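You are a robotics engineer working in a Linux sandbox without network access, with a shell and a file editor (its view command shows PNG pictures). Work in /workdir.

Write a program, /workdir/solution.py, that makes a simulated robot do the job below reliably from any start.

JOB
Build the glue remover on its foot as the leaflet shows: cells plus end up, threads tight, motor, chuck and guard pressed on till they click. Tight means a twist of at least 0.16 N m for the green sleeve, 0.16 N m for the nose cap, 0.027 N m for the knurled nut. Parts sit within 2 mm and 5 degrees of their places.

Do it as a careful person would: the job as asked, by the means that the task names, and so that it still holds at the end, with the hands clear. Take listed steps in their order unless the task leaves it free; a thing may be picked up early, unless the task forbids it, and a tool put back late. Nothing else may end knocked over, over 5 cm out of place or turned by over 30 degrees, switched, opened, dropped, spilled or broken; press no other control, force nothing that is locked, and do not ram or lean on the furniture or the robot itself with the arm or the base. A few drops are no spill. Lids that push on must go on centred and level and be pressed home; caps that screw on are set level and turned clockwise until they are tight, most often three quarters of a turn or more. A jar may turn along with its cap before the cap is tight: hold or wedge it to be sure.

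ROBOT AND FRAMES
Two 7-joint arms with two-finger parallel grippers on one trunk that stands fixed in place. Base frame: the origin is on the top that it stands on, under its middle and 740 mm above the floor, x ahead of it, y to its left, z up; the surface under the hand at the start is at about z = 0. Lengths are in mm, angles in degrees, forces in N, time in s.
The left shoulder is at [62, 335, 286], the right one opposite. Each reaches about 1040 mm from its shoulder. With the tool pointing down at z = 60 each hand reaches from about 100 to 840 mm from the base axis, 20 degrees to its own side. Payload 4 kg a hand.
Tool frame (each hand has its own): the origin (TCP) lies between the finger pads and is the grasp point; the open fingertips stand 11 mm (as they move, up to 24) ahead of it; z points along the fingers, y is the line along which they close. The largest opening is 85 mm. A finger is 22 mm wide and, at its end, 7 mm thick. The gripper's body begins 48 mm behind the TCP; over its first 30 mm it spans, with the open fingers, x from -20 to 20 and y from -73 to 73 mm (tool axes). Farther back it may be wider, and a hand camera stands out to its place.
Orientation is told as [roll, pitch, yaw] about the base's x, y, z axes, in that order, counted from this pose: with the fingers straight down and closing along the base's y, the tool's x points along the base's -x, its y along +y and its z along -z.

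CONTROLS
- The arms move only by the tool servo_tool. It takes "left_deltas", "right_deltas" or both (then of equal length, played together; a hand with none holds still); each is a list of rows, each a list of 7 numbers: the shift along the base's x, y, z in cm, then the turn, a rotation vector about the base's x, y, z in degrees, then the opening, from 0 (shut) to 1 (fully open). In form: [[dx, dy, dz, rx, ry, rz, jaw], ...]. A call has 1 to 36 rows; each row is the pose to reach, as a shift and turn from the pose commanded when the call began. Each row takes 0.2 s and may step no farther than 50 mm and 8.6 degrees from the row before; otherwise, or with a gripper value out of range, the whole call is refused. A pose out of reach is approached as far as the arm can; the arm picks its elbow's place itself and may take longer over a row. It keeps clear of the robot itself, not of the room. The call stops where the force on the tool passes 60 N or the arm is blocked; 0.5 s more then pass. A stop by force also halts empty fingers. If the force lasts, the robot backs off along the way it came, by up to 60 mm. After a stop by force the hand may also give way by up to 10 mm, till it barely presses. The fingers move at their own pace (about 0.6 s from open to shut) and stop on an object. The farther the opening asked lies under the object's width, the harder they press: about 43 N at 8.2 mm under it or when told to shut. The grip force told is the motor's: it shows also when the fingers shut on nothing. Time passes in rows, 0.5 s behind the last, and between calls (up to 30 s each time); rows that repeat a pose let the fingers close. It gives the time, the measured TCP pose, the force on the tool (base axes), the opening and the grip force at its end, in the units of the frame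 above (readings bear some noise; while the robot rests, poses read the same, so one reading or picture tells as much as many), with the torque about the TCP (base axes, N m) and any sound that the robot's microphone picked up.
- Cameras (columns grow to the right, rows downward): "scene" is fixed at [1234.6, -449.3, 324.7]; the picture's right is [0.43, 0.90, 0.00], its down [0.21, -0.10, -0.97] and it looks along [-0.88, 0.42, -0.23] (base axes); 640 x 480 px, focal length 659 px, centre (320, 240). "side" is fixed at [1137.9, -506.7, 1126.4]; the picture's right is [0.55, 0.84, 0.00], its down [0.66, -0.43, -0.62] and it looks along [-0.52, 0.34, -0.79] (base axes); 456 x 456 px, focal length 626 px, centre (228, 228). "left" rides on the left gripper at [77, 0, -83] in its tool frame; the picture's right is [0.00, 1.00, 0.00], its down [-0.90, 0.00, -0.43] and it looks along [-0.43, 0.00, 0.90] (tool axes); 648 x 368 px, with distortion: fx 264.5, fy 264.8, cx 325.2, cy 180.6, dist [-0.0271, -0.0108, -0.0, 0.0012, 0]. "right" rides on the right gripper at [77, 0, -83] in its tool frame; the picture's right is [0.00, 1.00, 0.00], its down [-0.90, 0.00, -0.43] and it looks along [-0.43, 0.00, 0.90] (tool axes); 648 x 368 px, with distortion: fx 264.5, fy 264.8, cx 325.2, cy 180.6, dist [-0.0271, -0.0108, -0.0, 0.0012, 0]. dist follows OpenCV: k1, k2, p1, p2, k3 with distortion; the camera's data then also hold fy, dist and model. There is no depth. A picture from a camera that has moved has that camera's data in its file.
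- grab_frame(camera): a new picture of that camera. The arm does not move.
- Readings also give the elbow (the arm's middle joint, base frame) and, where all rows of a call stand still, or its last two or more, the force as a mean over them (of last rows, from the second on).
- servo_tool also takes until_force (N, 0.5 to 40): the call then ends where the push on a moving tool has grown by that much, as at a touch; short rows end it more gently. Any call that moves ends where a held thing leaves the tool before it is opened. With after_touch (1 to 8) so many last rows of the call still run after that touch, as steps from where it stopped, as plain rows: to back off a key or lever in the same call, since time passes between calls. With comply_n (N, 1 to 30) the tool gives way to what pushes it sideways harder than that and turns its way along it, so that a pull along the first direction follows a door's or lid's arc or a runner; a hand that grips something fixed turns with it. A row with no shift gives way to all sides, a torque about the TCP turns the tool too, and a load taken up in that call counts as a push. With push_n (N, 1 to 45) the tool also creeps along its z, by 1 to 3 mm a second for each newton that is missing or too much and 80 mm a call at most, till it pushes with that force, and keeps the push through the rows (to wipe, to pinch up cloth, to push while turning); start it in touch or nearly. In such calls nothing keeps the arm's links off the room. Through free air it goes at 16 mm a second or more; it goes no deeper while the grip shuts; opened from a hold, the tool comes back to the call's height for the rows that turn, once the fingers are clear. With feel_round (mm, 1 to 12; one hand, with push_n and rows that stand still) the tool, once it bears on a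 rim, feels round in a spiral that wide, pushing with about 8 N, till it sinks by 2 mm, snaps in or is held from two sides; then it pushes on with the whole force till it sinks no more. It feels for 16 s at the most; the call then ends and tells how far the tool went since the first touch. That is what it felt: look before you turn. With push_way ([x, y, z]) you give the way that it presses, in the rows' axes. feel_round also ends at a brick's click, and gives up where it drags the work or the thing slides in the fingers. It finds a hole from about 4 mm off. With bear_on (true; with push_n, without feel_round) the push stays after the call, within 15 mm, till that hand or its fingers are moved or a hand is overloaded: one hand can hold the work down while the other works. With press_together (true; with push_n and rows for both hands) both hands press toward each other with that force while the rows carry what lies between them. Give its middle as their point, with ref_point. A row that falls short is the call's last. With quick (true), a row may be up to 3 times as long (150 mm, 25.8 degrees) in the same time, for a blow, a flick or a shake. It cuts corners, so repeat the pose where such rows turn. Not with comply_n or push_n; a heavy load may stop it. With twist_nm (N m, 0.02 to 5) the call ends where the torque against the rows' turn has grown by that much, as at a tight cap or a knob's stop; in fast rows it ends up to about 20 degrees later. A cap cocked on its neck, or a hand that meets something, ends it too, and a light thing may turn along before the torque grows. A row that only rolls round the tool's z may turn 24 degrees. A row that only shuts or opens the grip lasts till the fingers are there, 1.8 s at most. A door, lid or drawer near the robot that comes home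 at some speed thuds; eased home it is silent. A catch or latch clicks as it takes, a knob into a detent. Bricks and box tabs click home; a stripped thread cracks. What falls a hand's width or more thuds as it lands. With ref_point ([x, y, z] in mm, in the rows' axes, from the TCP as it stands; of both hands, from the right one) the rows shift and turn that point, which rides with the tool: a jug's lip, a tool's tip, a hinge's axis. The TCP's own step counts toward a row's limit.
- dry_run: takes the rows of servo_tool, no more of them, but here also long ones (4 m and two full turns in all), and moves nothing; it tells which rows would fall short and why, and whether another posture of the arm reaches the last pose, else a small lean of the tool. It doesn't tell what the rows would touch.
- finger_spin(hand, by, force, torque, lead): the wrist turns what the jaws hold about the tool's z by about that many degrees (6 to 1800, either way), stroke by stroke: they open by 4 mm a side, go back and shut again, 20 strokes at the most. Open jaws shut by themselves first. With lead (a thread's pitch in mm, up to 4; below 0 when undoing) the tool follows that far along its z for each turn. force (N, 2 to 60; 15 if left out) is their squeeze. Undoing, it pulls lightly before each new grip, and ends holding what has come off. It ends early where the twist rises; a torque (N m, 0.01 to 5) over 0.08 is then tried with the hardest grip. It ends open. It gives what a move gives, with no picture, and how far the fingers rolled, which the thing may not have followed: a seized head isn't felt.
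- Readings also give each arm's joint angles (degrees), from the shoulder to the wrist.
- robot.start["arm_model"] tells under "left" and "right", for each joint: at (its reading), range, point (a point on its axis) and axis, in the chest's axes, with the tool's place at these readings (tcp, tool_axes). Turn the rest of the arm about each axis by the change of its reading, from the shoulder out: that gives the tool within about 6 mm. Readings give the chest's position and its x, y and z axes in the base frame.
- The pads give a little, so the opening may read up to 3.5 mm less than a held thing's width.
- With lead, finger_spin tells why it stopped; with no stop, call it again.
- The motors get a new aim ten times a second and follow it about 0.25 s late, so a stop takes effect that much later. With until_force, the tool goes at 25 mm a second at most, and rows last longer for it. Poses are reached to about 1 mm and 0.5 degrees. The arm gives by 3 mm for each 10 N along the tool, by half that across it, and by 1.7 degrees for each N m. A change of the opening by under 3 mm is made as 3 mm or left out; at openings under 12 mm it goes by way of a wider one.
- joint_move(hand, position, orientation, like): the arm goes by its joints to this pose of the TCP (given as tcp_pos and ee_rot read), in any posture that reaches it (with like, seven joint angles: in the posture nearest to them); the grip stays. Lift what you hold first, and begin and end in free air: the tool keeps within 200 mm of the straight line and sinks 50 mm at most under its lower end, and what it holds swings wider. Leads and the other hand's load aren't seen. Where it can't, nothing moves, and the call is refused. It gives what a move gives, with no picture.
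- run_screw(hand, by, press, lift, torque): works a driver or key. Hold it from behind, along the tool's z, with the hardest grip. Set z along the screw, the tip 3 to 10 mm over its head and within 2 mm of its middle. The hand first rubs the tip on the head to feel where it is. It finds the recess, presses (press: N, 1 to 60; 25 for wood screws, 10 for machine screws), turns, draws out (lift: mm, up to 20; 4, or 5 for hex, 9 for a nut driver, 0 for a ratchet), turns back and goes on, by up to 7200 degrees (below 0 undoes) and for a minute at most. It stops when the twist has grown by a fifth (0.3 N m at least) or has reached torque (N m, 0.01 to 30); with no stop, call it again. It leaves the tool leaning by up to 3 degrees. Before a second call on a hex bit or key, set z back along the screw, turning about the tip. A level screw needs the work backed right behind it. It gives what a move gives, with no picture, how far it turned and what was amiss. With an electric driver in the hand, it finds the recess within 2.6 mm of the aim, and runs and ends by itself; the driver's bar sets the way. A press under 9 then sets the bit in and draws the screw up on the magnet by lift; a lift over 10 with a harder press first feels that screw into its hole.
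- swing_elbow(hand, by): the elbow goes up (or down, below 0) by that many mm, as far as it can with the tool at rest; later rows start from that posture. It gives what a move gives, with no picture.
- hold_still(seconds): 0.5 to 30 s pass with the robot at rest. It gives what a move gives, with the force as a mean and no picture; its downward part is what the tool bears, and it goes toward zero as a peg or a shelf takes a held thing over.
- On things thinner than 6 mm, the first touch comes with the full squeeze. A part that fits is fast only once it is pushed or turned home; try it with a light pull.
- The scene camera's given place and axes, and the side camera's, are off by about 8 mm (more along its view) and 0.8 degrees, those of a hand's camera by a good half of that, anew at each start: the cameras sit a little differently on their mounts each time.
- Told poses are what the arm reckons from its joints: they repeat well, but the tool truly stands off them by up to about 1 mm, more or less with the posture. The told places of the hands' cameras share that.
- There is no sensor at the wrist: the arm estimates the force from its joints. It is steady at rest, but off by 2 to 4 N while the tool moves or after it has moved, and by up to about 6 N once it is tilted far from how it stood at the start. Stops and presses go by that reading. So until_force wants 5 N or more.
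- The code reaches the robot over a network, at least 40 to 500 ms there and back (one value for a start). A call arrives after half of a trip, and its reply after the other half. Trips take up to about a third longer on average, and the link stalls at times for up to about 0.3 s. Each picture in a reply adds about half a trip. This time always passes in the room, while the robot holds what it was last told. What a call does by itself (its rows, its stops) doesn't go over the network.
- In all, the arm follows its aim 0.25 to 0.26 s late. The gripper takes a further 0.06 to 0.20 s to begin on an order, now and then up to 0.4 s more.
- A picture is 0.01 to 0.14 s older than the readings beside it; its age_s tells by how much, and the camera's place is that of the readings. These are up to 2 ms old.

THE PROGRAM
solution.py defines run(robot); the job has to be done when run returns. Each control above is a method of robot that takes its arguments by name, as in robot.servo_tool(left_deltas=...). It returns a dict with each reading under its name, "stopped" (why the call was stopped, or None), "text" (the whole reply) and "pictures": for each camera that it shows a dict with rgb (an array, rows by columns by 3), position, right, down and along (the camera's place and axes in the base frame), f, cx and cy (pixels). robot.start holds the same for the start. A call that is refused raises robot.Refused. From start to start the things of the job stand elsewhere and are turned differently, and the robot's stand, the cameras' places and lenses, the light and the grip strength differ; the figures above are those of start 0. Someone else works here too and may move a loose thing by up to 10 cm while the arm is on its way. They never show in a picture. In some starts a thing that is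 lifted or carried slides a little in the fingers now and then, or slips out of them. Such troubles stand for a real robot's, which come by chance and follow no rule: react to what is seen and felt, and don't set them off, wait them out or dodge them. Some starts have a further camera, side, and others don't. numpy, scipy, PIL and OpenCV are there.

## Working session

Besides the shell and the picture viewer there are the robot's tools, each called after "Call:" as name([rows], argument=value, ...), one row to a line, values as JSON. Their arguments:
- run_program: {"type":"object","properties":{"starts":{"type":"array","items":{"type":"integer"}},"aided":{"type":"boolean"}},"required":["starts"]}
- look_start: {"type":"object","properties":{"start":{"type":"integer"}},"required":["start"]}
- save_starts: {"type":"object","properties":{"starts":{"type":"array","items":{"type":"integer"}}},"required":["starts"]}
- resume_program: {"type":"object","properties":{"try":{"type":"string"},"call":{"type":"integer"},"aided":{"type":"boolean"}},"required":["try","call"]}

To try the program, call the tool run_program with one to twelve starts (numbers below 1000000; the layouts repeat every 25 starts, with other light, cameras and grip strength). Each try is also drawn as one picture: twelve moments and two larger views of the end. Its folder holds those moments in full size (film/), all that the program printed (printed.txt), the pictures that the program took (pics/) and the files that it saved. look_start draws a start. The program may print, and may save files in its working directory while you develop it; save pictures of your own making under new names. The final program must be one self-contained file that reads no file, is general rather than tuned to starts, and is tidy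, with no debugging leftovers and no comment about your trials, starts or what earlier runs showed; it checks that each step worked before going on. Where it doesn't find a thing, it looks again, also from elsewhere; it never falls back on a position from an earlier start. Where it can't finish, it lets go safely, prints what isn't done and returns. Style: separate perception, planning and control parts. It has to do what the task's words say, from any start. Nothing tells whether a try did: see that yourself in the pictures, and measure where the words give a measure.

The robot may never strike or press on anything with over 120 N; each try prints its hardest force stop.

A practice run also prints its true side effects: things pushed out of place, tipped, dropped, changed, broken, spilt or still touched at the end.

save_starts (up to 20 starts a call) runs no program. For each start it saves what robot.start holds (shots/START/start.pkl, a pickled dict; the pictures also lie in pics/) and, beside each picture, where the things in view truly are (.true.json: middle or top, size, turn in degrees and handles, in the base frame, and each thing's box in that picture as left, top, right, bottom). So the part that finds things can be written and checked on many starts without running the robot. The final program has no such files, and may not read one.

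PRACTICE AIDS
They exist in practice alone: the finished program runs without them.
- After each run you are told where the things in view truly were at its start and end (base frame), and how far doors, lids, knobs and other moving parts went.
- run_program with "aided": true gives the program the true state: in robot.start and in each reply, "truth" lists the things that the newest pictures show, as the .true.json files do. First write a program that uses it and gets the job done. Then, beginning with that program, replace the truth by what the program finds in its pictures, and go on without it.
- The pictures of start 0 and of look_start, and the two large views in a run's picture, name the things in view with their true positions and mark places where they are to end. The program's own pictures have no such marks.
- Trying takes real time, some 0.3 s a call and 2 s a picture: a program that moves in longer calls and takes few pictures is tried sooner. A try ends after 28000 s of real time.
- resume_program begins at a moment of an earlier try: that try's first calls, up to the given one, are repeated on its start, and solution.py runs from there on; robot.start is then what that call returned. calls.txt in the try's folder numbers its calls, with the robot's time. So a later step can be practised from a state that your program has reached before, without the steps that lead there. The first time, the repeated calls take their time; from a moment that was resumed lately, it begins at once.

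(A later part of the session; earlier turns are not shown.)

View /workdir/runs/038_start2/film.png

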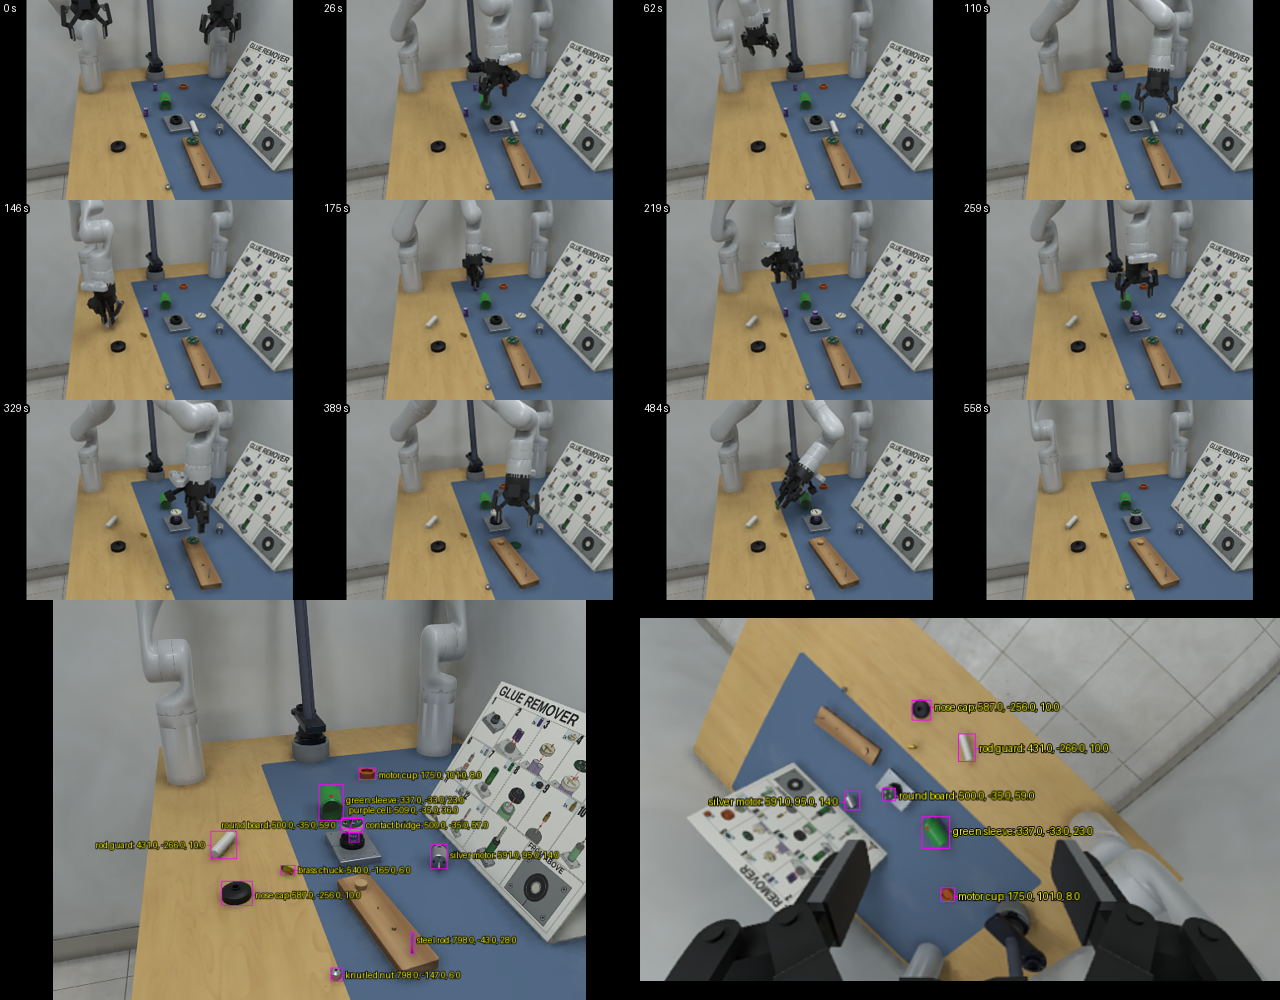

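```bash
cd /workdir; cat src/90_job.py src/85_handling.py
```

```text
# ======================================================================================
# The job
# ======================================================================================

class Job:
    """Builds the parts in their order, and checks each before going on."""

    SETBACKS_IN_A_ROW, SETBACKS_IN_ALL = 10, 50
    TOWER_ROOM = 92.0
    STACK = PARTS[2:6]

    def __init__(self, robot):
        self.robot, self.done, self.setbacks, self.in_doubt = robot, [], 0, False
        self.crew = Crew(robot)
        self.scene, self.fitter = self.crew.scene, Fitter(self.crew)

    def attempt(self, step, *arguments):
        """Repeat a step until it passes without a setback."""
        for _ in range(min(self.SETBACKS_IN_A_ROW, self.SETBACKS_IN_ALL - self.setbacks)):
            try:
                return step(*arguments)
            except (Setback, self.robot.Refused) as setback:
                print("Setback:", setback)
                self.setbacks, self.in_doubt = self.setbacks + 1, True
                self.fitter.recover()
        raise Setback("too many setbacks")

    def work(self):
        self.attempt(self.crew.use, self.crew.main.side)
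        self.attempt(self.crew.survey)
        self.attempt(self.clear_round_foot)
        while len(self.done) < len(PARTS):
            self.attempt(self.build_next)

    def build_next(self):
        if self.in_doubt:
            self.review()
        part = PARTS[len(self.done)]
        if part not in self.scene.built:
            self.place(part)
            if not self.lodged(part):
                raise Setback("the %s doesn't sit right" % part.name)
        if isinstance(part.fastening, Click):
            self.click_home(part)
        elif isinstance(part.fastening, Thread):
            self.screw_tight(part)
        self.done.append(part)

    # ---- moving parts

    def clear_round_foot(self):
        """Move late parts away from the foot, where the growing tower would keep the hand from them."""
        def crowds(part):
            return part in self.scene.loose and not part.stand \
                and norm((self.scene.loose[part](part.shape.middle) - self.scene.foot.p)[:2]) < self.TOWER_ROOM

        for part in PARTS[PARTS.index(NAMED["motor"]):]:
            if crowds(part) and self.crew.examine(part) and crowds(part):
                self.move_aside(part)

    def move_aside(self, part):
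        carry = plan_set_down(self.scene, part, self.crew.workers(part))
        if carry is not None:
            self.fitter.take(part, carry)
            self.fitter.set_down(carry.goal, carry.over, carry.opening[1])
        return carry is not None

    def place(self, part):
        """Bring a part to its seat, by way of handier spots if need be."""
        for detours in range(6):
            self.crew.find(part)
            carry, to_seat = plan_toward_seat(self.scene, part, self.crew.workers(part), detours == 0 and not part.stand)
            if carry is None:
                self.make_room(part)
                continue
            self.fitter.take(part, carry)
            if to_seat:
                return self.fitter.insert()
            self.fitter.set_down(carry.goal, carry.over, carry.opening[1])
        raise Setback("the %s can't be brought to its seat" % part.name)

    def make_room(self, part):
        """Move the nearest loose neighbour of a part away."""
        centre = self.scene.loose[part](part.shape.middle)
        gaps = {other: norm(pose(other.shape.points) - centre).min() - part.shape.reach
                for other, pose in self.scene.loose.items() if other is not part and not other.stand}
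        for other in sorted(gaps, key=gaps.get):
            if gaps[other] < 40 and self.crew.examine(other) and self.move_aside(other):
                return
        raise Setback("there is no way to take hold of the %s" % part.name)

    # ---- checking and fastening

    def sits(self, part, height, margin):
        """Look whether a built part is level and centred, and at most a margin over this height."""
        if part not in self.scene.built or not self.crew.inspect(part):
            return False
        pose, seat = self.scene.built[part], self.scene.foot @ Pose([part.offset, 0, height])
        if pose.p[2] > seat.p[2] + margin or norm((pose.p - seat.p)[:2]) > (3.2 if part.radius < 3 else 2.4) \
                or slope_of(pose) > (2.4 if part.radius > 12 else 4.8):
            return False
        self.scene.built[part] = Pose([*pose.p[:2], seat.p[2]], pose.R)
        return True

    def lodged(self, part):
        heights = part.heights
        if part.fastening:
            return self.sits(part, heights.lodged, max(heights.caught + 0.7 - heights.lodged, 2.0))
        return self.sits(part, heights.seat, 1.6 if part.flat else 3.0)

    def fixed(self, part):
        """Whether a part has clicked in or is on its thread, so that it must not be pulled at."""
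        return part in self.fitter.clicked or self.fitter.turned[part] > 0

    def click_home(self, part):
        pressed = 0.0 if part in self.fitter.clicked else self.fitter.click(part)
        margin = 2.5 if part in self.fitter.clicked else 1.0 if pressed > 45 else 0.0
        if not self.sits(part, part.heights.seat, margin):
            raise Setback("the %s hasn't clicked home" % part.name)

    def screw_tight(self, part):
        tight = self.fitter.screw(part)
        run_down = self.fitter.turned[part] > 750
        if tight and self.sits(part, part.heights.seat, 2.6 if run_down else 1.3):
            return
        if tight and not run_down and part in self.scene.built:
            self.fitter.unscrew(part)
        raise Setback("the %s isn't screwed down tight" % part.name)

    def review(self):
        """After a setback: check the tower from the top down, and take off what doesn't sit right."""
        scene, part = self.scene, PARTS[len(self.done)]
        at_tower = part not in scene.loose and norm((scene.last_seen.get(part, np.zeros(3)) - scene.foot.p)[:2]) < 45
        if part in scene.built or at_tower or self.fixed(part):
            if self.verify(part):
                self.in_doubt = False
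                return
        elif part in scene.loose and scene.on_tower(part, scene.loose[part]):
            self.take_off(part)
        while self.done and self.exposed(self.done[-1]) and not self.verify(self.done[-1]):
            pass
        self.in_doubt = False

    def exposed(self, part):
        """Whether a part on top of the tower could have been knocked off its seat."""
        return part.fastening is None or part in self.STACK

    def verify(self, part):
        """Whether the topmost part sits right, or can be made to. If not, it is taken off the tower."""
        scene = self.scene
        for squared in (False, True):
            scene.built.setdefault(part, scene.seat(part, part.heights.lodged))
            if self.lodged(part):
                return True
            if squared or part not in self.STACK or not (part in self.done or part in scene.built):
                break
            scene.built.setdefault(part, scene.seat(part, part.heights.lodged))
            self.fitter.square_up()
        if self.fixed(part):
            raise Setback("the %s is fastened but out of line" % part.name)
        if part in self.done:
            self.done.remove(part)
        if part in scene.built:
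            scene.loose[part] = scene.built.pop(part)
        self.take_off(part)
        return False

    def take_off(self, part):
        self.crew.find(part)
        if self.scene.on_tower(part, self.scene.loose[part]) and not self.move_aside(part):
            raise Setback("the %s can't be taken off the tower" % part.name)

    def stand_clear(self):
        self.fitter.recover()
        self.crew.arm.grip(Arm.OPEN)
        self.crew.park(self.crew.arm)


def run(robot):
    job = None
    try:
        job = Job(robot)
        job.work()
    except (Setback, robot.Refused) as setback:
        print("Giving up:", setback)
    if job is not None:
        try:
            job.stand_clear()
        except (Setback, robot.Refused) as setback:
            print("The arm could not be parked:", setback)
    left = PARTS[len(job.done) if job else 0:]
    print("Not built: " + ", ".join(part.name for part in left) if left else "The glue remover is built.")
# ======================================================================================
# Control: taking, placing and fastening parts
# ======================================================================================

class Fitter:
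    """Handles one part at a time with the crew's working arm."""

    def __init__(self, crew):
        self.crew, self.scene = crew, crew.scene
        self.part = self.held = self.carry = self.origin = None
        self.clicked, self.turned = set(), dict.fromkeys(PARTS, 0.0)

    @property
    def arm(self):
        return self.crew.arm

    @property
    def load(self):
        return np.r_[self.held(self.part.shape.middle), self.part.shape.reach]

    def _grips(self, width):
        return max(width - 4.0, 1.0) < self.arm.width < width + 2.0

    def _approach(self, tool):
        """Move down to a pose in free air."""
        stopped = self.arm.move(tool, step=5, until_force=9)
        if stopped and norm(self.arm.pose.p - tool.p) > 3:
            raise Setback("the hand was stopped on its way down: %s" % stopped)

    def take(self, part, carry):
        """Pick a part up as planned, and learn how it sits in the fingers."""
        arm, scene = self.crew.use(carry.side), self.scene
        self.crew.go([carry.above])
        arm.grip(carry.opening[0])
        pose = scene.loose[part]
        others = scene.near(pose.p, part)
        self._approach((pose @ carry.grasp).shifted(Z * 22))
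        view, wobble = arm.look(), 1.0 * (part.stand is not None)
        freedom = [0.15 if part.radius < 3 else 1.0, 1.2, 0.2, wobble, 0, 1.0 * lies(pose)]
        pose = refine([view], part.shape, pose, freedom, level_axes(view.tool), others)
        if rating([view], part.shape, pose, others) < (0.05 if part.radius < 3 else 0.17):
            raise Setback("the %s is no longer where it was" % part.name)
        tool = pose @ carry.grasp
        if carry.opening[0] < carry.width + 10:
            arm.move(tool.shifted(Z * 18))
            arm.align(np.zeros(3), tool.p)
            tool = arm.aim.shifted(Z * (tool.p - arm.pose.p)[2])
        if carry.by_touch:
            arm.move(tool.shifted(Z * 4), step=3, until_force=7)
            if not arm.sink(13, 0.8, 5) or arm.pose.p[2] > tool.p[2] + 3.5:
                raise Setback("the fingertips didn't come to rest beside the %s" % part.name)
            pose = pose.shifted(Z * (arm.pose.p[2] - fingertip(arm.width) + fingertip(carry.width) - tool.p[2]))
        elif arm.move(tool, step=3, until_force=7):
            if arm.pose.p[2] > tool.p[2] + 2.0:
                raise Setback("the fingers met something above the %s" % part.name)
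            arm.move(arm.aim.shifted(Z * 0.7))
        width = arm.grip(0)
        if not self._grips(carry.width):
            arm.grip(carry.opening[0])
            raise Setback("the fingers shut to %.1f mm on the %s" % (width, part.name))
        self.part, self.carry, self.origin = part, carry, pose
        self.held = fit_gripped(arm.look(), part, pose, others)
        scene.forget(part)
        scene.ruled_out.clear()
        arm.move(arm.aim.shifted(Z * 8), step=2)
        arm.move(arm.aim.shifted(Z * (arm.chain.pose(carry.above).p - arm.aim.p)[2]), step=12)
        self._check_hold()

    def _check_hold(self, view=None):
        """Make sure that the part is still in the fingers, and with a picture, where."""
        if self.arm.said("left the tool"):
            self.arm.grip(0)
        if not self._grips(self.carry.width):
            part, self.part = self.part, None
            self.scene.last_seen[part] = self.arm.pose(self.held(part.shape.middle))
            raise Setback("the %s slipped out of the fingers" % part.name)
        if view is not None:
            self.held = fit_held(view, self.part, self.held)

    def _let_go(self, opening):
        part, self.part = self.part, None
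        self.arm.grip(opening)
        self.arm.move(self.arm.aim.shifted(Z * 30), step=6)
        return part

    def set_down(self, pose, over, opening):
        """Put the held part down at a pose, coming from the posture over."""
        arm, part = self.arm, self.part
        self.crew.go([over], self.load)
        self._check_hold(arm.look())
        self._approach((pose @ self.held.inv()).shifted(Z * 5))
        arm.sink(13, 1.0, 5)
        self._check_hold()
        placed = pose.shifted((arm.pose(self.held.p) - pose.p) * [1, 1, 0])
        self._let_go(opening)
        self.scene.loose[part] = placed

    def insert(self):
        """Bring the held part to its seat, feel it in and let go."""
        arm, scene, part, carry, heights = self.arm, self.scene, self.part, self.carry, self.part.heights
        turned = upright((0, 0, 0), carry.goal.yaw - scene.seat(part, 0).yaw)
        top = scene.tower_top()
        self.crew.go([carry.over], self.load)
        arm.snapped = False
        for _ in range(4):
            self._check_hold()
            arm.move(scene.seat(part, top + 22) @ turned @ self.held.inv(), step=8, rest=1)
            view = arm.look()
            self._check_hold(view)
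            error = scene.misplacement(view, others=[(part.shape, view.tool @ self.held)])
            seat = (scene.seat(part, heights.lodged) @ turned).shifted(error)
            if self.crew.obstacles(arm).hand_gap([seat.shifted(Z * 2 - error) @ self.held.inv()],
                                                 hand_boxes(carry.width, carry.width)) <= 0:
                raise Setback("the %s has slid too far in the fingers" % part.name)
            self._approach(seat.shifted(Z * (top + 4 - heights.lodged)) @ self.held.inv())
            if self._feel_in(seat):
                self._let_go(carry.opening[1])
                self._listen(part)
                scene.built[part] = scene.seat(part, heights.lodged) @ turned
                return
        raise Setback("the %s doesn't go in" % part.name)

    def _feel_in(self, seat):
        """Lower the held part along its seat's axis, past whatever it catches on. Tells whether it got in."""
        arm, part, heights = self.arm, self.part, self.part.heights

        def height():
            self._check_hold()
            return arm.pose(self.held.p)[2] - seat.p[2] + heights.lodged

        if height() > heights.entry + 7:
            arm.align(self.held.p, seat.p)
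            arm.sink(height() - heights.entry - 3, 4.0, 6)
        arm.align(self.held.p, seat.p)
        rest_force = arm.force[2]
        for _ in range(6):
            arm.sink(height() - heights.seat + 3, 1.0 if height() < heights.seat + 22 else 2.0, 6)
            touched = height()
            arm.push(rest_force + 8)
            if part.keyed and height() > max(heights.caught, touched - 1.5):
                about = arm.pose(self.held.p)
                arm.push(rest_force + 7, [arm.aim.turned(turn(Z * angle), about) for angle in (2, 4, 2, 0, -2, -4, -2, 0, 0)])
            if height() > max(heights.caught, touched - 1.5):
                arm.push(rest_force + 9, feel_round=2.5)
            if height() < heights.caught:
                return True
            if height() > touched - 1.5:
                break
        arm.move(arm.aim.shifted(Z * (self.scene.tower_top() + 8 - height())), step=3)
        return False

    def recover(self):
        """After a setback: put back what the hand holds, and clear the hand."""
        if self.part is not None:
            try:
                self._check_hold()
                self.set_down(self.origin, self.carry.above, self.carry.opening[0])
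            except Setback as setback:
                print("While putting a part back:", setback)
        if self.part is not None:
            self.arm.sink(400, 5.0, 6)
            self.scene.last_seen[self._let_go(self.carry.opening[0])] = self.arm.pose.p
        self.crew.rise()

    def _stand_at(self, poses, opening, elbow_room):
        """Bring the hand down to just over one of these upright poses at the tower. Gives that pose."""
        scene = self.scene
        choice = plan_stand(poses, scene.tower_top() + 55 - poses[0].p[2], self.crew.workers(), elbow_room)
        if choice is None:
            raise Setback("no arm reaches the tower from above")
        side, index, posture = choice
        on_foot = scene.foot.inv() @ poses[index]
        arm = self.crew.use(side)
        self.crew.go([posture])
        arm.grip(opening)
        tool = (scene.foot @ on_foot).shifted(scene.misplacement(arm.look()))
        self._approach(tool.shifted(Z * 5))
        arm.align(np.zeros(3), tool.p)
        return tool

    def _stand_over(self, part, tips, width, opening, elbow_room):
        """Bring the upright hand to a built part, the fingertips at a height on it. Gives the tool's pose there."""
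        p = self.scene.built[part](Z * tips) + Z * fingertip(width)
        return self._stand_at([Pose(p, turn(Z * yaw) @ TOOL_DOWN) for yaw in range(0, 360, 30)], opening, elbow_room)

    def click(self, part):
        """Press on a built part with the fingertips, ever harder, until it snaps in. Gives the last force."""
        height, opening = part.fastening
        tool = self._stand_over(part, height, opening, opening, 40)
        arm, path = self.arm, []
        arm.snapped, rest_force = False, arm.force[2]
        if not arm.sink(12, 1.0, 5) and not arm.snapped:
            raise Setback("the fingertips didn't meet the %s" % part.name)
        while not arm.snapped and arm.force[2] - rest_force < 50 and len(path) < 24:
            path.append(arm.aim)
            if arm.play([arm.aim.shifted((tool.p - arm.pose.p) * [0.7, 0.7, 0] - Z * 2.0)] * 3):
                break
        pressed = arm.force[2] - rest_force
        arm.play(path[::-2] + [tool.shifted(Z * lift) for lift in (4, 15, 30)])
        self._listen(part)
        return pressed

    def _listen(self, part):
        if self.arm.snapped and isinstance(part.fastening, Click):
            self.clicked.add(part)

    def screw(self, part):
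        """Run a built part down its thread and tighten it. Tells whether the torque was reached."""
        thread = part.fastening
        tool = self._stand_over(part, thread.tips, 2 * part.radius, 2 * part.radius + 12, 90)
        arm, stops = self.arm, 0
        arm.sink(arm.pose.p[2] - tool.p[2], 2.0, 8)
        for _ in range(6):
            rolled, tight = arm.spin(540, thread)
            self.turned[part] += rolled
            stops = stops + 1 if tight else 0
            if stops == 2:
                break
        arm.move(arm.aim.shifted(Z * 30), step=6)
        return stops == 2

    def unscrew(self, part):
        """Back a part off a thread on which it has jammed, and set it level on the thread's start."""
        thread = part.fastening
        tool = self._stand_over(part, thread.tips, 2 * part.radius, 2 * part.radius + 12, 90)
        arm = self.arm
        arm.sink(arm.pose.p[2] - tool.p[2], 2.0, 8)
        arm.spin(-min(self.turned[part] + 120, 1200), thread._replace(torque=3 * thread.torque))
        self.turned[part] = 0.0
        arm.grip(0)
        arm.push(arm.force[2] + 6)
        arm.grip(2 * part.radius + 12)
        arm.move(arm.aim.shifted(Z * 30), step=6)

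    def square_up(self):
        """Centre the loose stack on the cells between the fingers, from two sides, and press it down."""
        scene, width = self.scene, 2 * NAMED["contact bridge"].radius
        p = scene.foot(Z * (max(51.0, scene.tower_top() - 62) + fingertip(width)))
        for yaws in ((0, 180), (90, 270)):
            tool = self._stand_at([Pose(p, turn(Z * (scene.foot.yaw + yaw)) @ TOOL_DOWN) for yaw in yaws], Arm.OPEN, 40)
            arm = self.arm
            arm.move(tool, step=3, until_force=8)
            for opening in (64, 52, 0):
                arm.grip(opening)
            about = arm.aim.p
            arm.push(arm.force[2] + 7, [arm.aim.turned(turn(Z * angle), about) for angle in (0, 3, 0, -3, 0, 0, 0)])
            arm.grip(width + 14)
            arm.move(arm.aim.shifted(Z * 30), step=6)
```

```bash
cd /workdir; cat src/25_parts.py src/40_scene.py
```

```text
# ======================================================================================
# The things of the job: colours, sizes and how they fit together
# ======================================================================================

# Each colour is a mix of rows: mean and spread of its tint (see tints_of) from the mat's, and share.
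TINTS = {
    "mat": [(0, 0, -.05, .025, .025, .22, .9), (0, -.01, -.65, .035, .035, .3, .1)],
    "table": [(.38, -.61, .23, .025, .04, .22, .9), (.39, -.62, -.4, .035, .05, .3, .1)],
    "block": [(.42, -.51, .1, .04, .06, .22, .85), (.43, -.5, -.7, .04, .07, .3, .15)],
    "white": [(.2, -.24, .5, .035, .06, .25, .85), (.17, -.21, -.2, .04, .06, .3, .15)],
    "metal": [(.17, -.18, .25, .04, .04, .42, .75), (.08, -.08, -.4, .05, .05, .3, .15), (.3, -.36, -.2, .07, .12, .35, .1)],
    "black": [(.18, -.19, -1.0, .04, .05, .4, .68), (.06, -.04, -1.6, .07, .07, .45, .22), (.34, -.47, -1.4, .07, .16, .5, .1)],
    "purple": [(.36, .31, -.58, .13, .12, .33, .41), (.42, .54, -.83, .07, .07, .26, .4), (.25, .03, .03, .08, .1, .28, .19)],
    "pine": [(.02, -.33, -.11, .09, .1, .42, .3), (-.34, -.46, -.66, .13, .06, .24, .4), (-.13, -.37, -.4, .09, .05, .23, .3)],
    "green": [(-.76, -.92, -.5, .09, .07, .27, .6), (-.53, -.76, -.46, .17, .13, .45, .3), (-1.1, -1.1, -1.5, .17, .14, .42, .1)],
    "orange": [(.83, -.82, -.42, .05, .1, .35, .46), (.9, -1.03, -.7, .05, .13, .3, .28), (.71, -.55, -.22, .06, .1, .36, .26)],
    "brass": [(.4, -1.01, -.37, .05, .11, .33, .48), (.32, -.72, -.26, .06, .15, .56, .4), (.49, -1.3, -.9, .06, .21, .33, .12)]}
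GROUND = ("mat", "table", "block")
COLOURS = ["any", *TINTS]

MAT_TOP, PLATE_TOP, BLOCK_TOP = 0.3, 13.3, 16.0
SCREWS = np.array([[x, y, PLATE_TOP + 0.4] for x in (-45.25, 45.25) for y in (-28.15, 28.15)])
POCKET_OFFSET, PIN_OFFSET = 9.7, 13.0

FOOT = Shape(
    [Slab((110, 76, PLATE_TOP), Pose(Z * PLATE_TOP / 2), "metal"),
     Lathe([(0, 13.3, "any"), (23, 13.3, "black"), (23, 21, "black"), (20.2, 21, "black"),
            (20.2, 29.2, "black"), (0, 29.2, "black")])],
    [(*screw, 1.55, 3.0) for screw in SCREWS] + [(side * POCKET_OFFSET, 0, 29.3, 9.3, 0.5) for side in (-1, 1)], 3.0)
CELL = Shape(
    [Lathe([(0, 0, "purple"), (8.85, 0, "purple"), (8.85, 33.9, "purple"), (7.0, 33.9, "white"), (3.45, 33.9, "metal"),
            (3.45, 35, "metal"), (0, 35, "metal")])], spacing=1.6)
BRIDGE = Shape(
    [disc(19.7, 0, 8, "white")] + [disc(1.2, 8, 16, "brass", (0, side * PIN_OFFSET)) for side in (-1, 1)]
    + [Slab((28, 5, 0.2), Pose(Z * 8.1), "brass")],
    under_marks=[(side * POCKET_OFFSET, 0, 0, 9.2, 0.7) for side in (-1, 1)])
BOARD = Shape(
    [disc(19.5, 0, 1.6, "pine")] + [disc(3.0, 1.6, 4.2, "metal", (side * 9, 0)) for side in (-1, 1)],
    [(0, side * PIN_OFFSET, 1.6, r, 1.5) for side in (-1, 1) for r in (1.63, 3.46)],
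    under_marks=[(0, side * PIN_OFFSET, 0, 1.63, 3.0) for side in (-1, 1)])
CUP = Shape(
    [Lathe([(0, 4, "orange"), (16.2, 4, "orange"), (16.2, 0, "orange"), (19.4, 0, "orange"), (19.4, 14.9, "orange"),
            (14.9, 15, "orange"), (14.35, 14.2, "orange"), (14.35, 7.1, "orange"), (0, 7.1, "orange")])],
    [(0, side * PIN_OFFSET, 7.1, 1.6, 2.5) for side in (-1, 1)],
    under_marks=[(0, side * PIN_OFFSET, 4, 1.6, 2.5) for side in (-1, 1)])
MOTOR = Shape(
    [Lathe([(0, 0, "black"), (13.5, 0, "black"), (13.85, 3.6, "metal"), (13.85, 37.4, "metal"), (5, 38, "metal"),
            (5, 40.8, "metal"), (1.4, 40.8, "metal"), (1.4, 56.7, "metal"), (0, 56.7, "metal")])])
SLEEVE = Shape(
    [Lathe([(21, 0, "green"), (23.05, 0, "green"), (23.05, 72, "green"), (21.8, 72, "green"), (21.7, 78, "green"),
            (20.3, 78, "green")])], spacing=3.0)
CAP = Shape(
    [Lathe([(22, 0, "black"), (24, 0, "black"), (24, 11.6, "black"), (7.4, 16.3, "black"), (7.4, 18.8, "black"),
            (5.35, 18.8, "black"), (5.35, 13, "black"), (22, 8, "black")])])
CHUCK = Shape(
    [Lathe([(1.5, 0, "brass"), (5.75, 0, "brass"), (5.75, 16, "brass"), (3.8, 16, "brass"), (3.8, 22, "brass"),
            (2.9, 24, "brass"), (1.6, 24, "brass")])], spacing=1.2)
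ROD = Shape([disc(1.5, 0, 50, "metal")], spacing=1.5)
NUT = Shape(
    [Lathe([(4.2, 0, "metal"), (7.05, 0, "metal"), (7.05, 8.9, "metal"), (4.5, 11.9, "metal"), (1.6, 11.9, "black"),
            (1.6, 8, "black"), (4.2, 7, "black")])], spacing=1.0)
GUARD = Shape(
    [Lathe([(7.3, 0, "white"), (10.7, 0, "white"), (10.2, 9.8, "white"), (10.2, 67.1, "white"), (8.5, 70.1, "white"),
            (0, 70.1, "white"), (0, 68, "black"), (7.3, 68, "black")])])
BLOCK = Shape([Slab((220, 56, BLOCK_TOP), Pose(Z * BLOCK_TOP / 2), "block")], spacing=5.0)
PEDESTAL = Shape([disc(11, BLOCK_TOP, 25, "block", (-75, 0))], spacing=4.0)
LEAFLET = Shape([Slab((420, 305, 1), Pose([0, -22, 132.5], turn(X * 60.3)), "white")], spacing=8.0)
LEAFLET_STAND = Shape([Slab((420, 190, 2), Pose([0, 2, 1]), "any")], spacing=12.0)
POST = Shape([disc(56, 0, 280, "any")], spacing=12.0)

# The table top in the frame of the foot, which is bolted to it. Walls stand behind it and to its left.
TABLE_LOW, TABLE_HIGH = np.array([-700.0, -370.0]), np.array([700.0, 480.0])

# Heights of a part's bottom on its way home: it may first touch at entry, has found its way when it
# is under caught, can be let go at lodged, and ends at seat.
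Heights = namedtuple("Heights", "entry caught lodged seat")
# Fingertips this far apart press on the part at this height.
Click = namedtuple("Click", "height opening")
# The thread's pitch, the squeeze and the torque (N m) to turn it with, and the fingertips' height on the part.
Thread = namedtuple("Thread", "pitch squeeze torque tips")


# A part's slope is the angle between its axis and the vertical.
UP, SIDE, DOWN = 0, 90, 180


def slope_of(pose):
    return angle_between(pose.axis, Z)


def lies(pose):
    return abs(pose.axis[2]) < 0.7


class Part:
    """A part of the kit. The pads may hold it within band, a range of heights, but not within spared;
    in a tight spot also by its neck (heights and radius), and by its knobs (their width) when it is too
    thin to be taken off a top. It is centred on its host, or else stands offset along the foot's x.
    rests are the slopes at which it stays on a level top, a keyed part has to be turned like its host,
    and stand is its place on the parts block."""

    def __init__(self, name, shape, colours, band, heights, host=None, offset=0.0, fastening=None, spared=None,
                 neck=None, knobs=None, rests=(UP, SIDE, DOWN), keyed=False, stand=None):
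        self.name, self.shape, self.colours, self.band, self.spared = name, shape, colours, band, spared
        self.heights, self.host, self.offset, self.fastening = Heights(*heights), host, offset, fastening
        self.neck, self.knobs, self.rests, self.keyed, self.stand = neck, knobs, rests, keyed, stand
        self.radius, self.height = float(shape.solids[0].rz[:, 0].max()), float(shape.solids[0].rz[:, 1].max())
        self.centre = float(np.average(shape.points[:, 2], weights=shape.areas))
        self.flat, self.thin = self.height < self.radius, min(self.height, 2 * self.radius) < 4
        self.plain = Shape(shape.solids[:1]) if keyed else shape
        self.rims = np.vstack([solid.rz + [abs(solid.at[0]), 0] for solid in shape.solids if isinstance(solid, Lathe)])

    def lift(self, slope):
        """How high the part's origin is when it touches a top at this slope."""
        return float((self.rims @ [np.sin(np.radians(slope)), -np.cos(np.radians(slope))]).max())

    def resting(self, slope, p=(0, 0, 0), yaw=0.0):
        """The pose with the part's middle over p, on a top at p's height."""
        R = turn(Z * yaw) @ turn(Y * slope)
        return Pose(np.array(p, float) + Z * self.lift(slope) - (R @ self.shape.middle) * [1, 1, 0], R)

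    def rest_of(self, pose):
        """The resting slope that is nearest to a pose."""
        return min(self.rests, key=lambda rest: abs(rest - slope_of(pose)))

    def leans(self, pose):
        return abs(self.rest_of(pose) - slope_of(pose)) > 4

    def reversed(self, pose):
        """The part end for end, at the same place."""
        return pose.turned(turn(pose.R[:, 1] * 180), pose(Z * self.centre))


# The parts in the order of the leaflet's steps.
PARTS = [
    Part("first cell", CELL, ("purple",), (13, 33), (30, 22, 18, 18), offset=-POCKET_OFFSET),
    Part("second cell", CELL, ("purple",), (13, 33), (42, 22, 18, 18), offset=POCKET_OFFSET),
    Part("contact bridge", BRIDGE, ("white",), (1, 8), (53, 50.5, 49, 49), rests=(UP, SIDE, 157), keyed=True),
    Part("round board", BOARD, ("pine",), (-2, 1.6), (65, 61.5, 60.5, 57), "contact bridge", knobs=24.0,
         rests=(UP, DOWN), keyed=True, stand=(-75, 0, 25)),
    Part("motor cup", CUP, ("orange",), (2, 15), (63, 59.8, 58.6, 58.6), "contact bridge", keyed=True),
    Part("motor", MOTOR, ("metal", "black"), (10, 37), (74, 70, 67, 66), "motor cup", fastening=Click(37.6, 14.0),
         rests=(UP, SIDE)),
    Part("green sleeve", SLEEVE, ("green",), (4, 72), (76, 30, 27, 22), fastening=Thread(1.7, 20, 0.35, 64.0),
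         spared=(54, 63)),
    Part("nose cap", CAP, ("black",), (2, 11.5), (102, 99.8, 98.5, 94), fastening=Thread(1.5, 20, 0.35, 2.0)),
    Part("brass chuck", CHUCK, ("brass",), (1, 16), (124, 119, 115, 114), "motor", fastening=Click(24.0, 0.0),
         neck=(17, 22, 3.8), rests=(UP, SIDE)),
    Part("steel rod", ROD, ("metal",), (17, 50), (139, 133, 124, 124), "brass chuck", rests=(UP, SIDE), stand=(85, 0, 3)),
    Part("knurled nut", NUT, ("metal",), (1, 9), (175, 134.5, 132, 130), "steel rod", fastening=Thread(0.7, 10, 0.05, 1.5)),
    Part("rod guard", GUARD, ("white",), (11, 67), (175, 112.2, 111, 110), "knurled nut", fastening=Click(70.1, 0.0))]
NAMED = {part.name: part for part in PARTS}
# ======================================================================================
# Perception: what is known of the table
# ======================================================================================

class Scene:
    """Where the things are, as far as the pictures have shown. Parts are loose on the table, or built
    on the foot; a part that is neither is in the hand or has to be searched for."""

    LIKELY, SURE, PLAIN = 0.2, 0.33, 0.55

    def __init__(self, views, foot, shoulders):
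        self.foot = facing_mat(views, foot)
        self.leaflet = max((search_leaflet([view], self.foot) for view in views), key=lambda fit: fit[0])[1]
        self.posts = [(POST, Pose([*p[:2], 0])) for p in [*shoulders, np.zeros(3)]]
        self.block, self.loose, self.built, self.last_seen, self.ruled_out = None, {}, {}, {}, []

    def pose_of(self, part):
        return self.built.get(part) or self.loose.get(part)

    def forget(self, part):
        if self.pose_of(part) is not None:
            self.last_seen[part] = self.pose_of(part).p
        self.built.pop(part, None)
        self.loose.pop(part, None)

    def things(self, but=None):
        """All that stands on the table, as (shape, pose)."""
        return [(FOOT, self.foot), (LEAFLET, self.leaflet), (LEAFLET_STAND, self.leaflet)] \
            + [(BLOCK, self.block), (PEDESTAL, self.block)] * (self.block is not None) \
            + [(part.shape, pose) for part, pose in {**self.loose, **self.built}.items() if part is not but]

    def near(self, point, but=None):
        """The things that might hide something at this point."""
        return [(shape, pose) for shape, pose in self.things(but)
                if shape not in (LEAFLET, LEAFLET_STAND) and norm((pose(shape.middle) - point)[:2]) < shape.reach + 70]

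    def walls(self):
        """The walls, as (normal, offset): the room is where normal @ point < offset."""
        behind, left = self.foot.R[:, 1], -self.foot.R[:, 0]
        return [(behind, behind @ self.foot.p + TABLE_HIGH[1]), (left, left @ self.foot.p - TABLE_LOW[0])]

    def ground(self, points):
        """These points, moved to the top of whatever is under them."""
        points = np.array(points, float)
        points[..., 2] = MAT_TOP
        for shape, pose, top in ((FOOT, self.foot, PLATE_TOP), (BLOCK, self.block, BLOCK_TOP)):
            if pose is not None:
                points[..., 2] += top * (np.abs(pose.local(points)[..., :2]) < shape.high[:2]).all(-1)
        return points

    def underfoot(self, part, pose):
        """The free height under a part, if it doesn't rest on the top below it."""
        gap = pose.p[2] - part.lift(slope_of(pose)) - self.ground(pose(part.shape.middle))[2]
        return gap if gap > 3 else 0.0

    # ---- loose things

    def grid_round(self, point, reach):
        middle = self.foot.local(point)[:2].clip(TABLE_LOW + 40, TABLE_HIGH - 40)
        return plan_grid(self.foot, np.maximum(middle - reach, TABLE_LOW + 5), np.minimum(middle + reach, TABLE_HIGH - 15))

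    def update(self, views, grid):
        """Forget the parts that these views show to be gone, and search a grid for the missing ones.
        Gives the ratings of the searches."""
        self.follow_block(views, grid)
        ratings = {}
        for part in sorted(PARTS, key=lambda part: -part.shape.areas.sum()):
            if part in self.loose and self._gone(views, part):
                self.forget(part)
            if self.pose_of(part) is None:
                ratings[part] = self.search(part, views, grid)
        return ratings

    def _gone(self, views, part):
        shape, pose = part.shape, self.loose[part]
        others = self.near(pose.p, part)
        views = [view for view in best_views(views, shape, pose, others) if view.scale(pose.p) * part.radius > 4]
        return bool(views) and colour_score(views, shape, pose, others) < 0.15 \
            and bare_share(views, pose(shape.points), others) > 0.5

    def follow_block(self, views, grid):
        """Fit the parts block anew, and search for it if it is unknown or has moved."""
        before, fits = self.block, [(self.SURE, None)]
        if before is not None:
            if not best_views(views, BLOCK, before):
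                return
            fits.append(settle(views, BLOCK, before, [1.5, 2, 0, 0, 0, 0.7]))
            grid = self.grid_round(before.p, 230)
        if fits[-1][0] < 0.68:
            masks = [view.uncovered(self.things()[:3] + self.posts) for view in views]
            evidence = plan_evidence(views, masks, ("block", "pine"), grid + Z * BLOCK_TOP)
            for (p, yaw), slide in itertools.product(patches([(evidence, BLOCK.points)], grid, np.arange(0, 180, 4), 2),
                                                     range(-36, 37, 9)):
                guess = upright(p * [1, 1, 0] + Z * MAT_TOP, yaw) @ Pose(X * slide)
                score, pose = settle(views, BLOCK, guess, [8, 8, 0, 0, 0, 4])
                fits.append((score - 0.05, pose))
        pose = max(fits, key=lambda fit: fit[0])[1]
        if pose is not None:
            self.block = pose if before is None else upright(pose.p, before.yaw + wrap(pose.yaw - before.yaw, 180))
            for part, place in self.loose.items():
                if self.on_stand(part, place, before) and before.gap(self.block)[0] > 4:
                    self.loose[part] = self.block @ before.inv() @ place

    def search(self, part, views, grid, hint=None, least=LIKELY):
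        """Take the likeliest place of a loose part in these views, if there is one. Gives its rating."""
        span = min(12, part.shape.reach / 2)
        stands = [self.block @ upright((0, 0, 0), yaw) @ Pose(part.stand) for yaw in (0, 180)] \
            if part.stand and self.block else []
        score, pose = self._best(part, [fit_resting(views, part, stand, self.near(stand.p, part), 4, 1.0)
                                        for stand in stands])
        if score > (0.08 if part.radius < 3 else self.LIKELY):
            score += self.SURE
            if part.flat and self.block.local(pose.p)[0] > 0:
                self.block = self.block.turned(turn(Z * 180))
        else:
            guesses = [hint] * (hint is not None) + list(self._guesses(part, views, grid))
            score, pose = self._best(part, [self._fit_loose(part, views, guess, span) for guess in guesses])
        if score > least:
            self.loose[part] = pose
        return score

    def _guesses(self, part, views, grid):
        """Poses at which the pictures suggest a part."""
        masks = [view.uncovered([thing for thing in self.things(part) if thing[1] is not self.block] + self.posts)
                 for view in views]
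        for slope in [UP, SIDE][:1 + (SIDE in part.rests)]:
            rest, yaws = part.resting(slope), np.arange(0, 360, 15) if slope else [0]
            evidence = plan_evidence(views, masks, part.colours, self.ground(grid) + Z * rest(Z * part.centre)[2])
            for p, yaw in patches([(evidence, rest(part.shape.points))], grid, yaws, 1 if slope and part.flat else 3):
                yield part.resting(slope, self.ground(p), yaw)
        if part.radius < 15 and norm(grid - self.foot.p).min() < 40:
            tower = self.tower()
            for x, y in itertools.product((-38, 0, 38), (-20, 20)):
                pose = part.resting(UP, self.foot([x, y, PLATE_TOP]))
                yield seek(best_views(views, part.shape, pose, tower), part.shape, pose, 19, (0,), tower, self.foot.R, 27)

    def _fit_loose(self, part, views, guess, span):
        others = self.near(guess.p, part)
        score, pose = fit_resting(views, part, guess, others, span)
        grounded = self._grounded(part, pose)
        if norm(grounded(part.shape.middle) - pose(part.shape.middle)) > 2:
            return fit_resting(views, part, grounded, others, span)
        return score, pose

    def _grounded(self, part, pose):
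        """The nearest pose at which a part rests on the top under it."""
        return part.resting(part.rest_of(pose), self.ground(pose(part.shape.middle)), heading(pose.axis))

    def _best(self, part, fits):
        """The best of these fits that isn't ruled out or inside another thing."""
        def possible(pose):
            centre = pose(part.shape.middle)
            core = centre + (pose(part.shape.points[::7]) - centre) * 0.4
            return (norm((centre - self.foot.p)[:2]) > 23 or centre[2] > 33) \
                and not any(other is part and norm(centre - place) < 10 for other, place in self.ruled_out) \
                and not any((np.abs(place.local(core) - shape.middle) < 0.7 * (shape.high - shape.middle)).all(1).mean() > 0.5
                            for shape, place in self.near(centre, part) if shape not in (FOOT, BLOCK, PEDESTAL))

        return max((fit for fit in fits if fit[0] > 0 and possible(fit[1])), key=lambda fit: fit[0], default=(0.0, None))

    def rule_out(self, part, pose):
        self.ruled_out.append((part, pose(part.shape.middle)))
        self.forget(part)

    def identify(self, part, views, rough):
        """Tell from close views how a part rests or leans near a rough pose. Gives the rating, the pose
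        and its lead over the best fit that points another way."""
        middle, others = rough(part.shape.middle), self.near(rough.p, part)

        def fits_from(guess):
            score, pose = fit_leaning(views, part, guess, others)
            grounded = self._grounded(part, pose)
            close = norm(grounded(part.shape.middle) - pose(part.shape.middle)) < 4 and grounded.axis @ pose.axis > 0.95
            return [(score - 0.06, pose)] * bool(part.leans(pose) or self.underfoot(part, pose)) \
                + [fit_resting(views, part, grounded, others) for _ in range(int(close))]

        if self.on_stand(part, rough, self.block):
            fits = [fit_resting(views, part, rough, others, 4, 1.0)]
            if part.radius < 3:
                return *fits[0], 1.0
        else:
            options = [self._grounded(part, rough)] + [part.resting(rest, self.ground(middle)) for rest in (UP, DOWN)
                                                       if rest in part.rests and rest != part.rest_of(rough)]
            fits = [fit_resting(views, part, option, others, 4) for option in options] + fits_from(rough)
        if self._best(part, fits)[0] < self.PLAIN:
            for guess in seek_freely(best_views(views, part.shape, rough, others), part.shape, middle + 4 * Z,
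                                     20 if self.on_tower(part, rough) else min(6 + part.shape.reach / 2, 18), others):
                fits += fits_from(guess)
        if self._best(part, fits)[0] == 0:
            return 0.0, None, 0.0
        fits += fits_from(part.reversed(self._best(part, fits)[1]))
        score, pose = self._best(part, fits)
        if part.shape is CELL:
            lead = plus_end_lead(views, pose, others)
            return score, pose if lead > 0 else part.reversed(pose), abs(lead) / 4
        rivals = [other for other, place in fits if place.axis @ pose.axis < 0.5 and part.radius > 3]
        return score, pose, score - max(rivals, default=0.0)

    @staticmethod
    def on_stand(part, pose, block):
        return bool(part.stand) and block is not None and slope_of(pose) < 5 \
            and norm(np.abs(block.local(pose.p)) - np.abs(part.stand)) < 9

    def sharpen_round(self, part, views):
        """Fit the close neighbours of a part anew."""
        centre = self.loose[part](part.shape.middle)
        for other, pose in list(self.loose.items()):
            if other is not part and not other.stand \
                    and norm(pose(other.shape.middle) - centre) < part.shape.reach + other.shape.reach + 30:
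                score, pose = fit_resting(views, other, pose, self.near(pose.p, other), 4)
                if score > self.SURE:
                    self.loose[other] = pose

    # ---- the foot and what is built on it

    def rebase(self, foot):
        """Take over another reckoning of the foot's place."""
        change = foot @ self.foot.inv()
        self.foot, self.built = foot, {part: change @ pose for part, pose in self.built.items()}

    def on_tower(self, part, pose):
        return norm((pose(part.shape.middle) - self.foot.p)[:2]) < 30 and self.underfoot(part, pose) > 0

    def tower(self, but=None):
        return [(FOOT, self.foot)] + [(part.shape, pose) for part, pose in self.built.items() if part is not but]

    def tower_top(self, but=None):
        return max(self.foot.local(pose(shape.points))[:, 2].max() for shape, pose in self.tower(but))

    def seat(self, part, height):
        """The pose of a part in line with its seat, with its bottom at this height over the foot's base."""
        host = self.built.get(NAMED.get(part.host))
        if host is None:
            return self.foot @ Pose([part.offset, 0, height])
        top = host(Z * NAMED[part.host].shape.high[2])
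        return upright([*top[:2], self.foot.p[2] + height], host.yaw if part.keyed else self.foot.yaw)

    def misplacement(self, view, but=None, others=()):
        """How far the tower seems to stand off its known place in this view, which is the arm's error."""
        return refine([view], Group(self.tower(but)), Pose(), [0.8, 0.8, 0.5, 0, 0, 0], others=others,
                      reaches=(3, 2, 1.5, 1.5)).p

    def measure(self, part, views, heights):
        """Fit a part on the tower, trying these heights of its bottom. Gives its rating and pose."""
        others, fits = self.tower(part), []
        for height in heights:
            pose = refine(views, part.shape, self.seat(part, height), [0.8, 0.8, 2, 3, 3, 3 * part.keyed], others=others)
            fits.append((rating(views, part.shape, pose, others), pose))
        return max(fits, key=lambda fit: fit[0])
```

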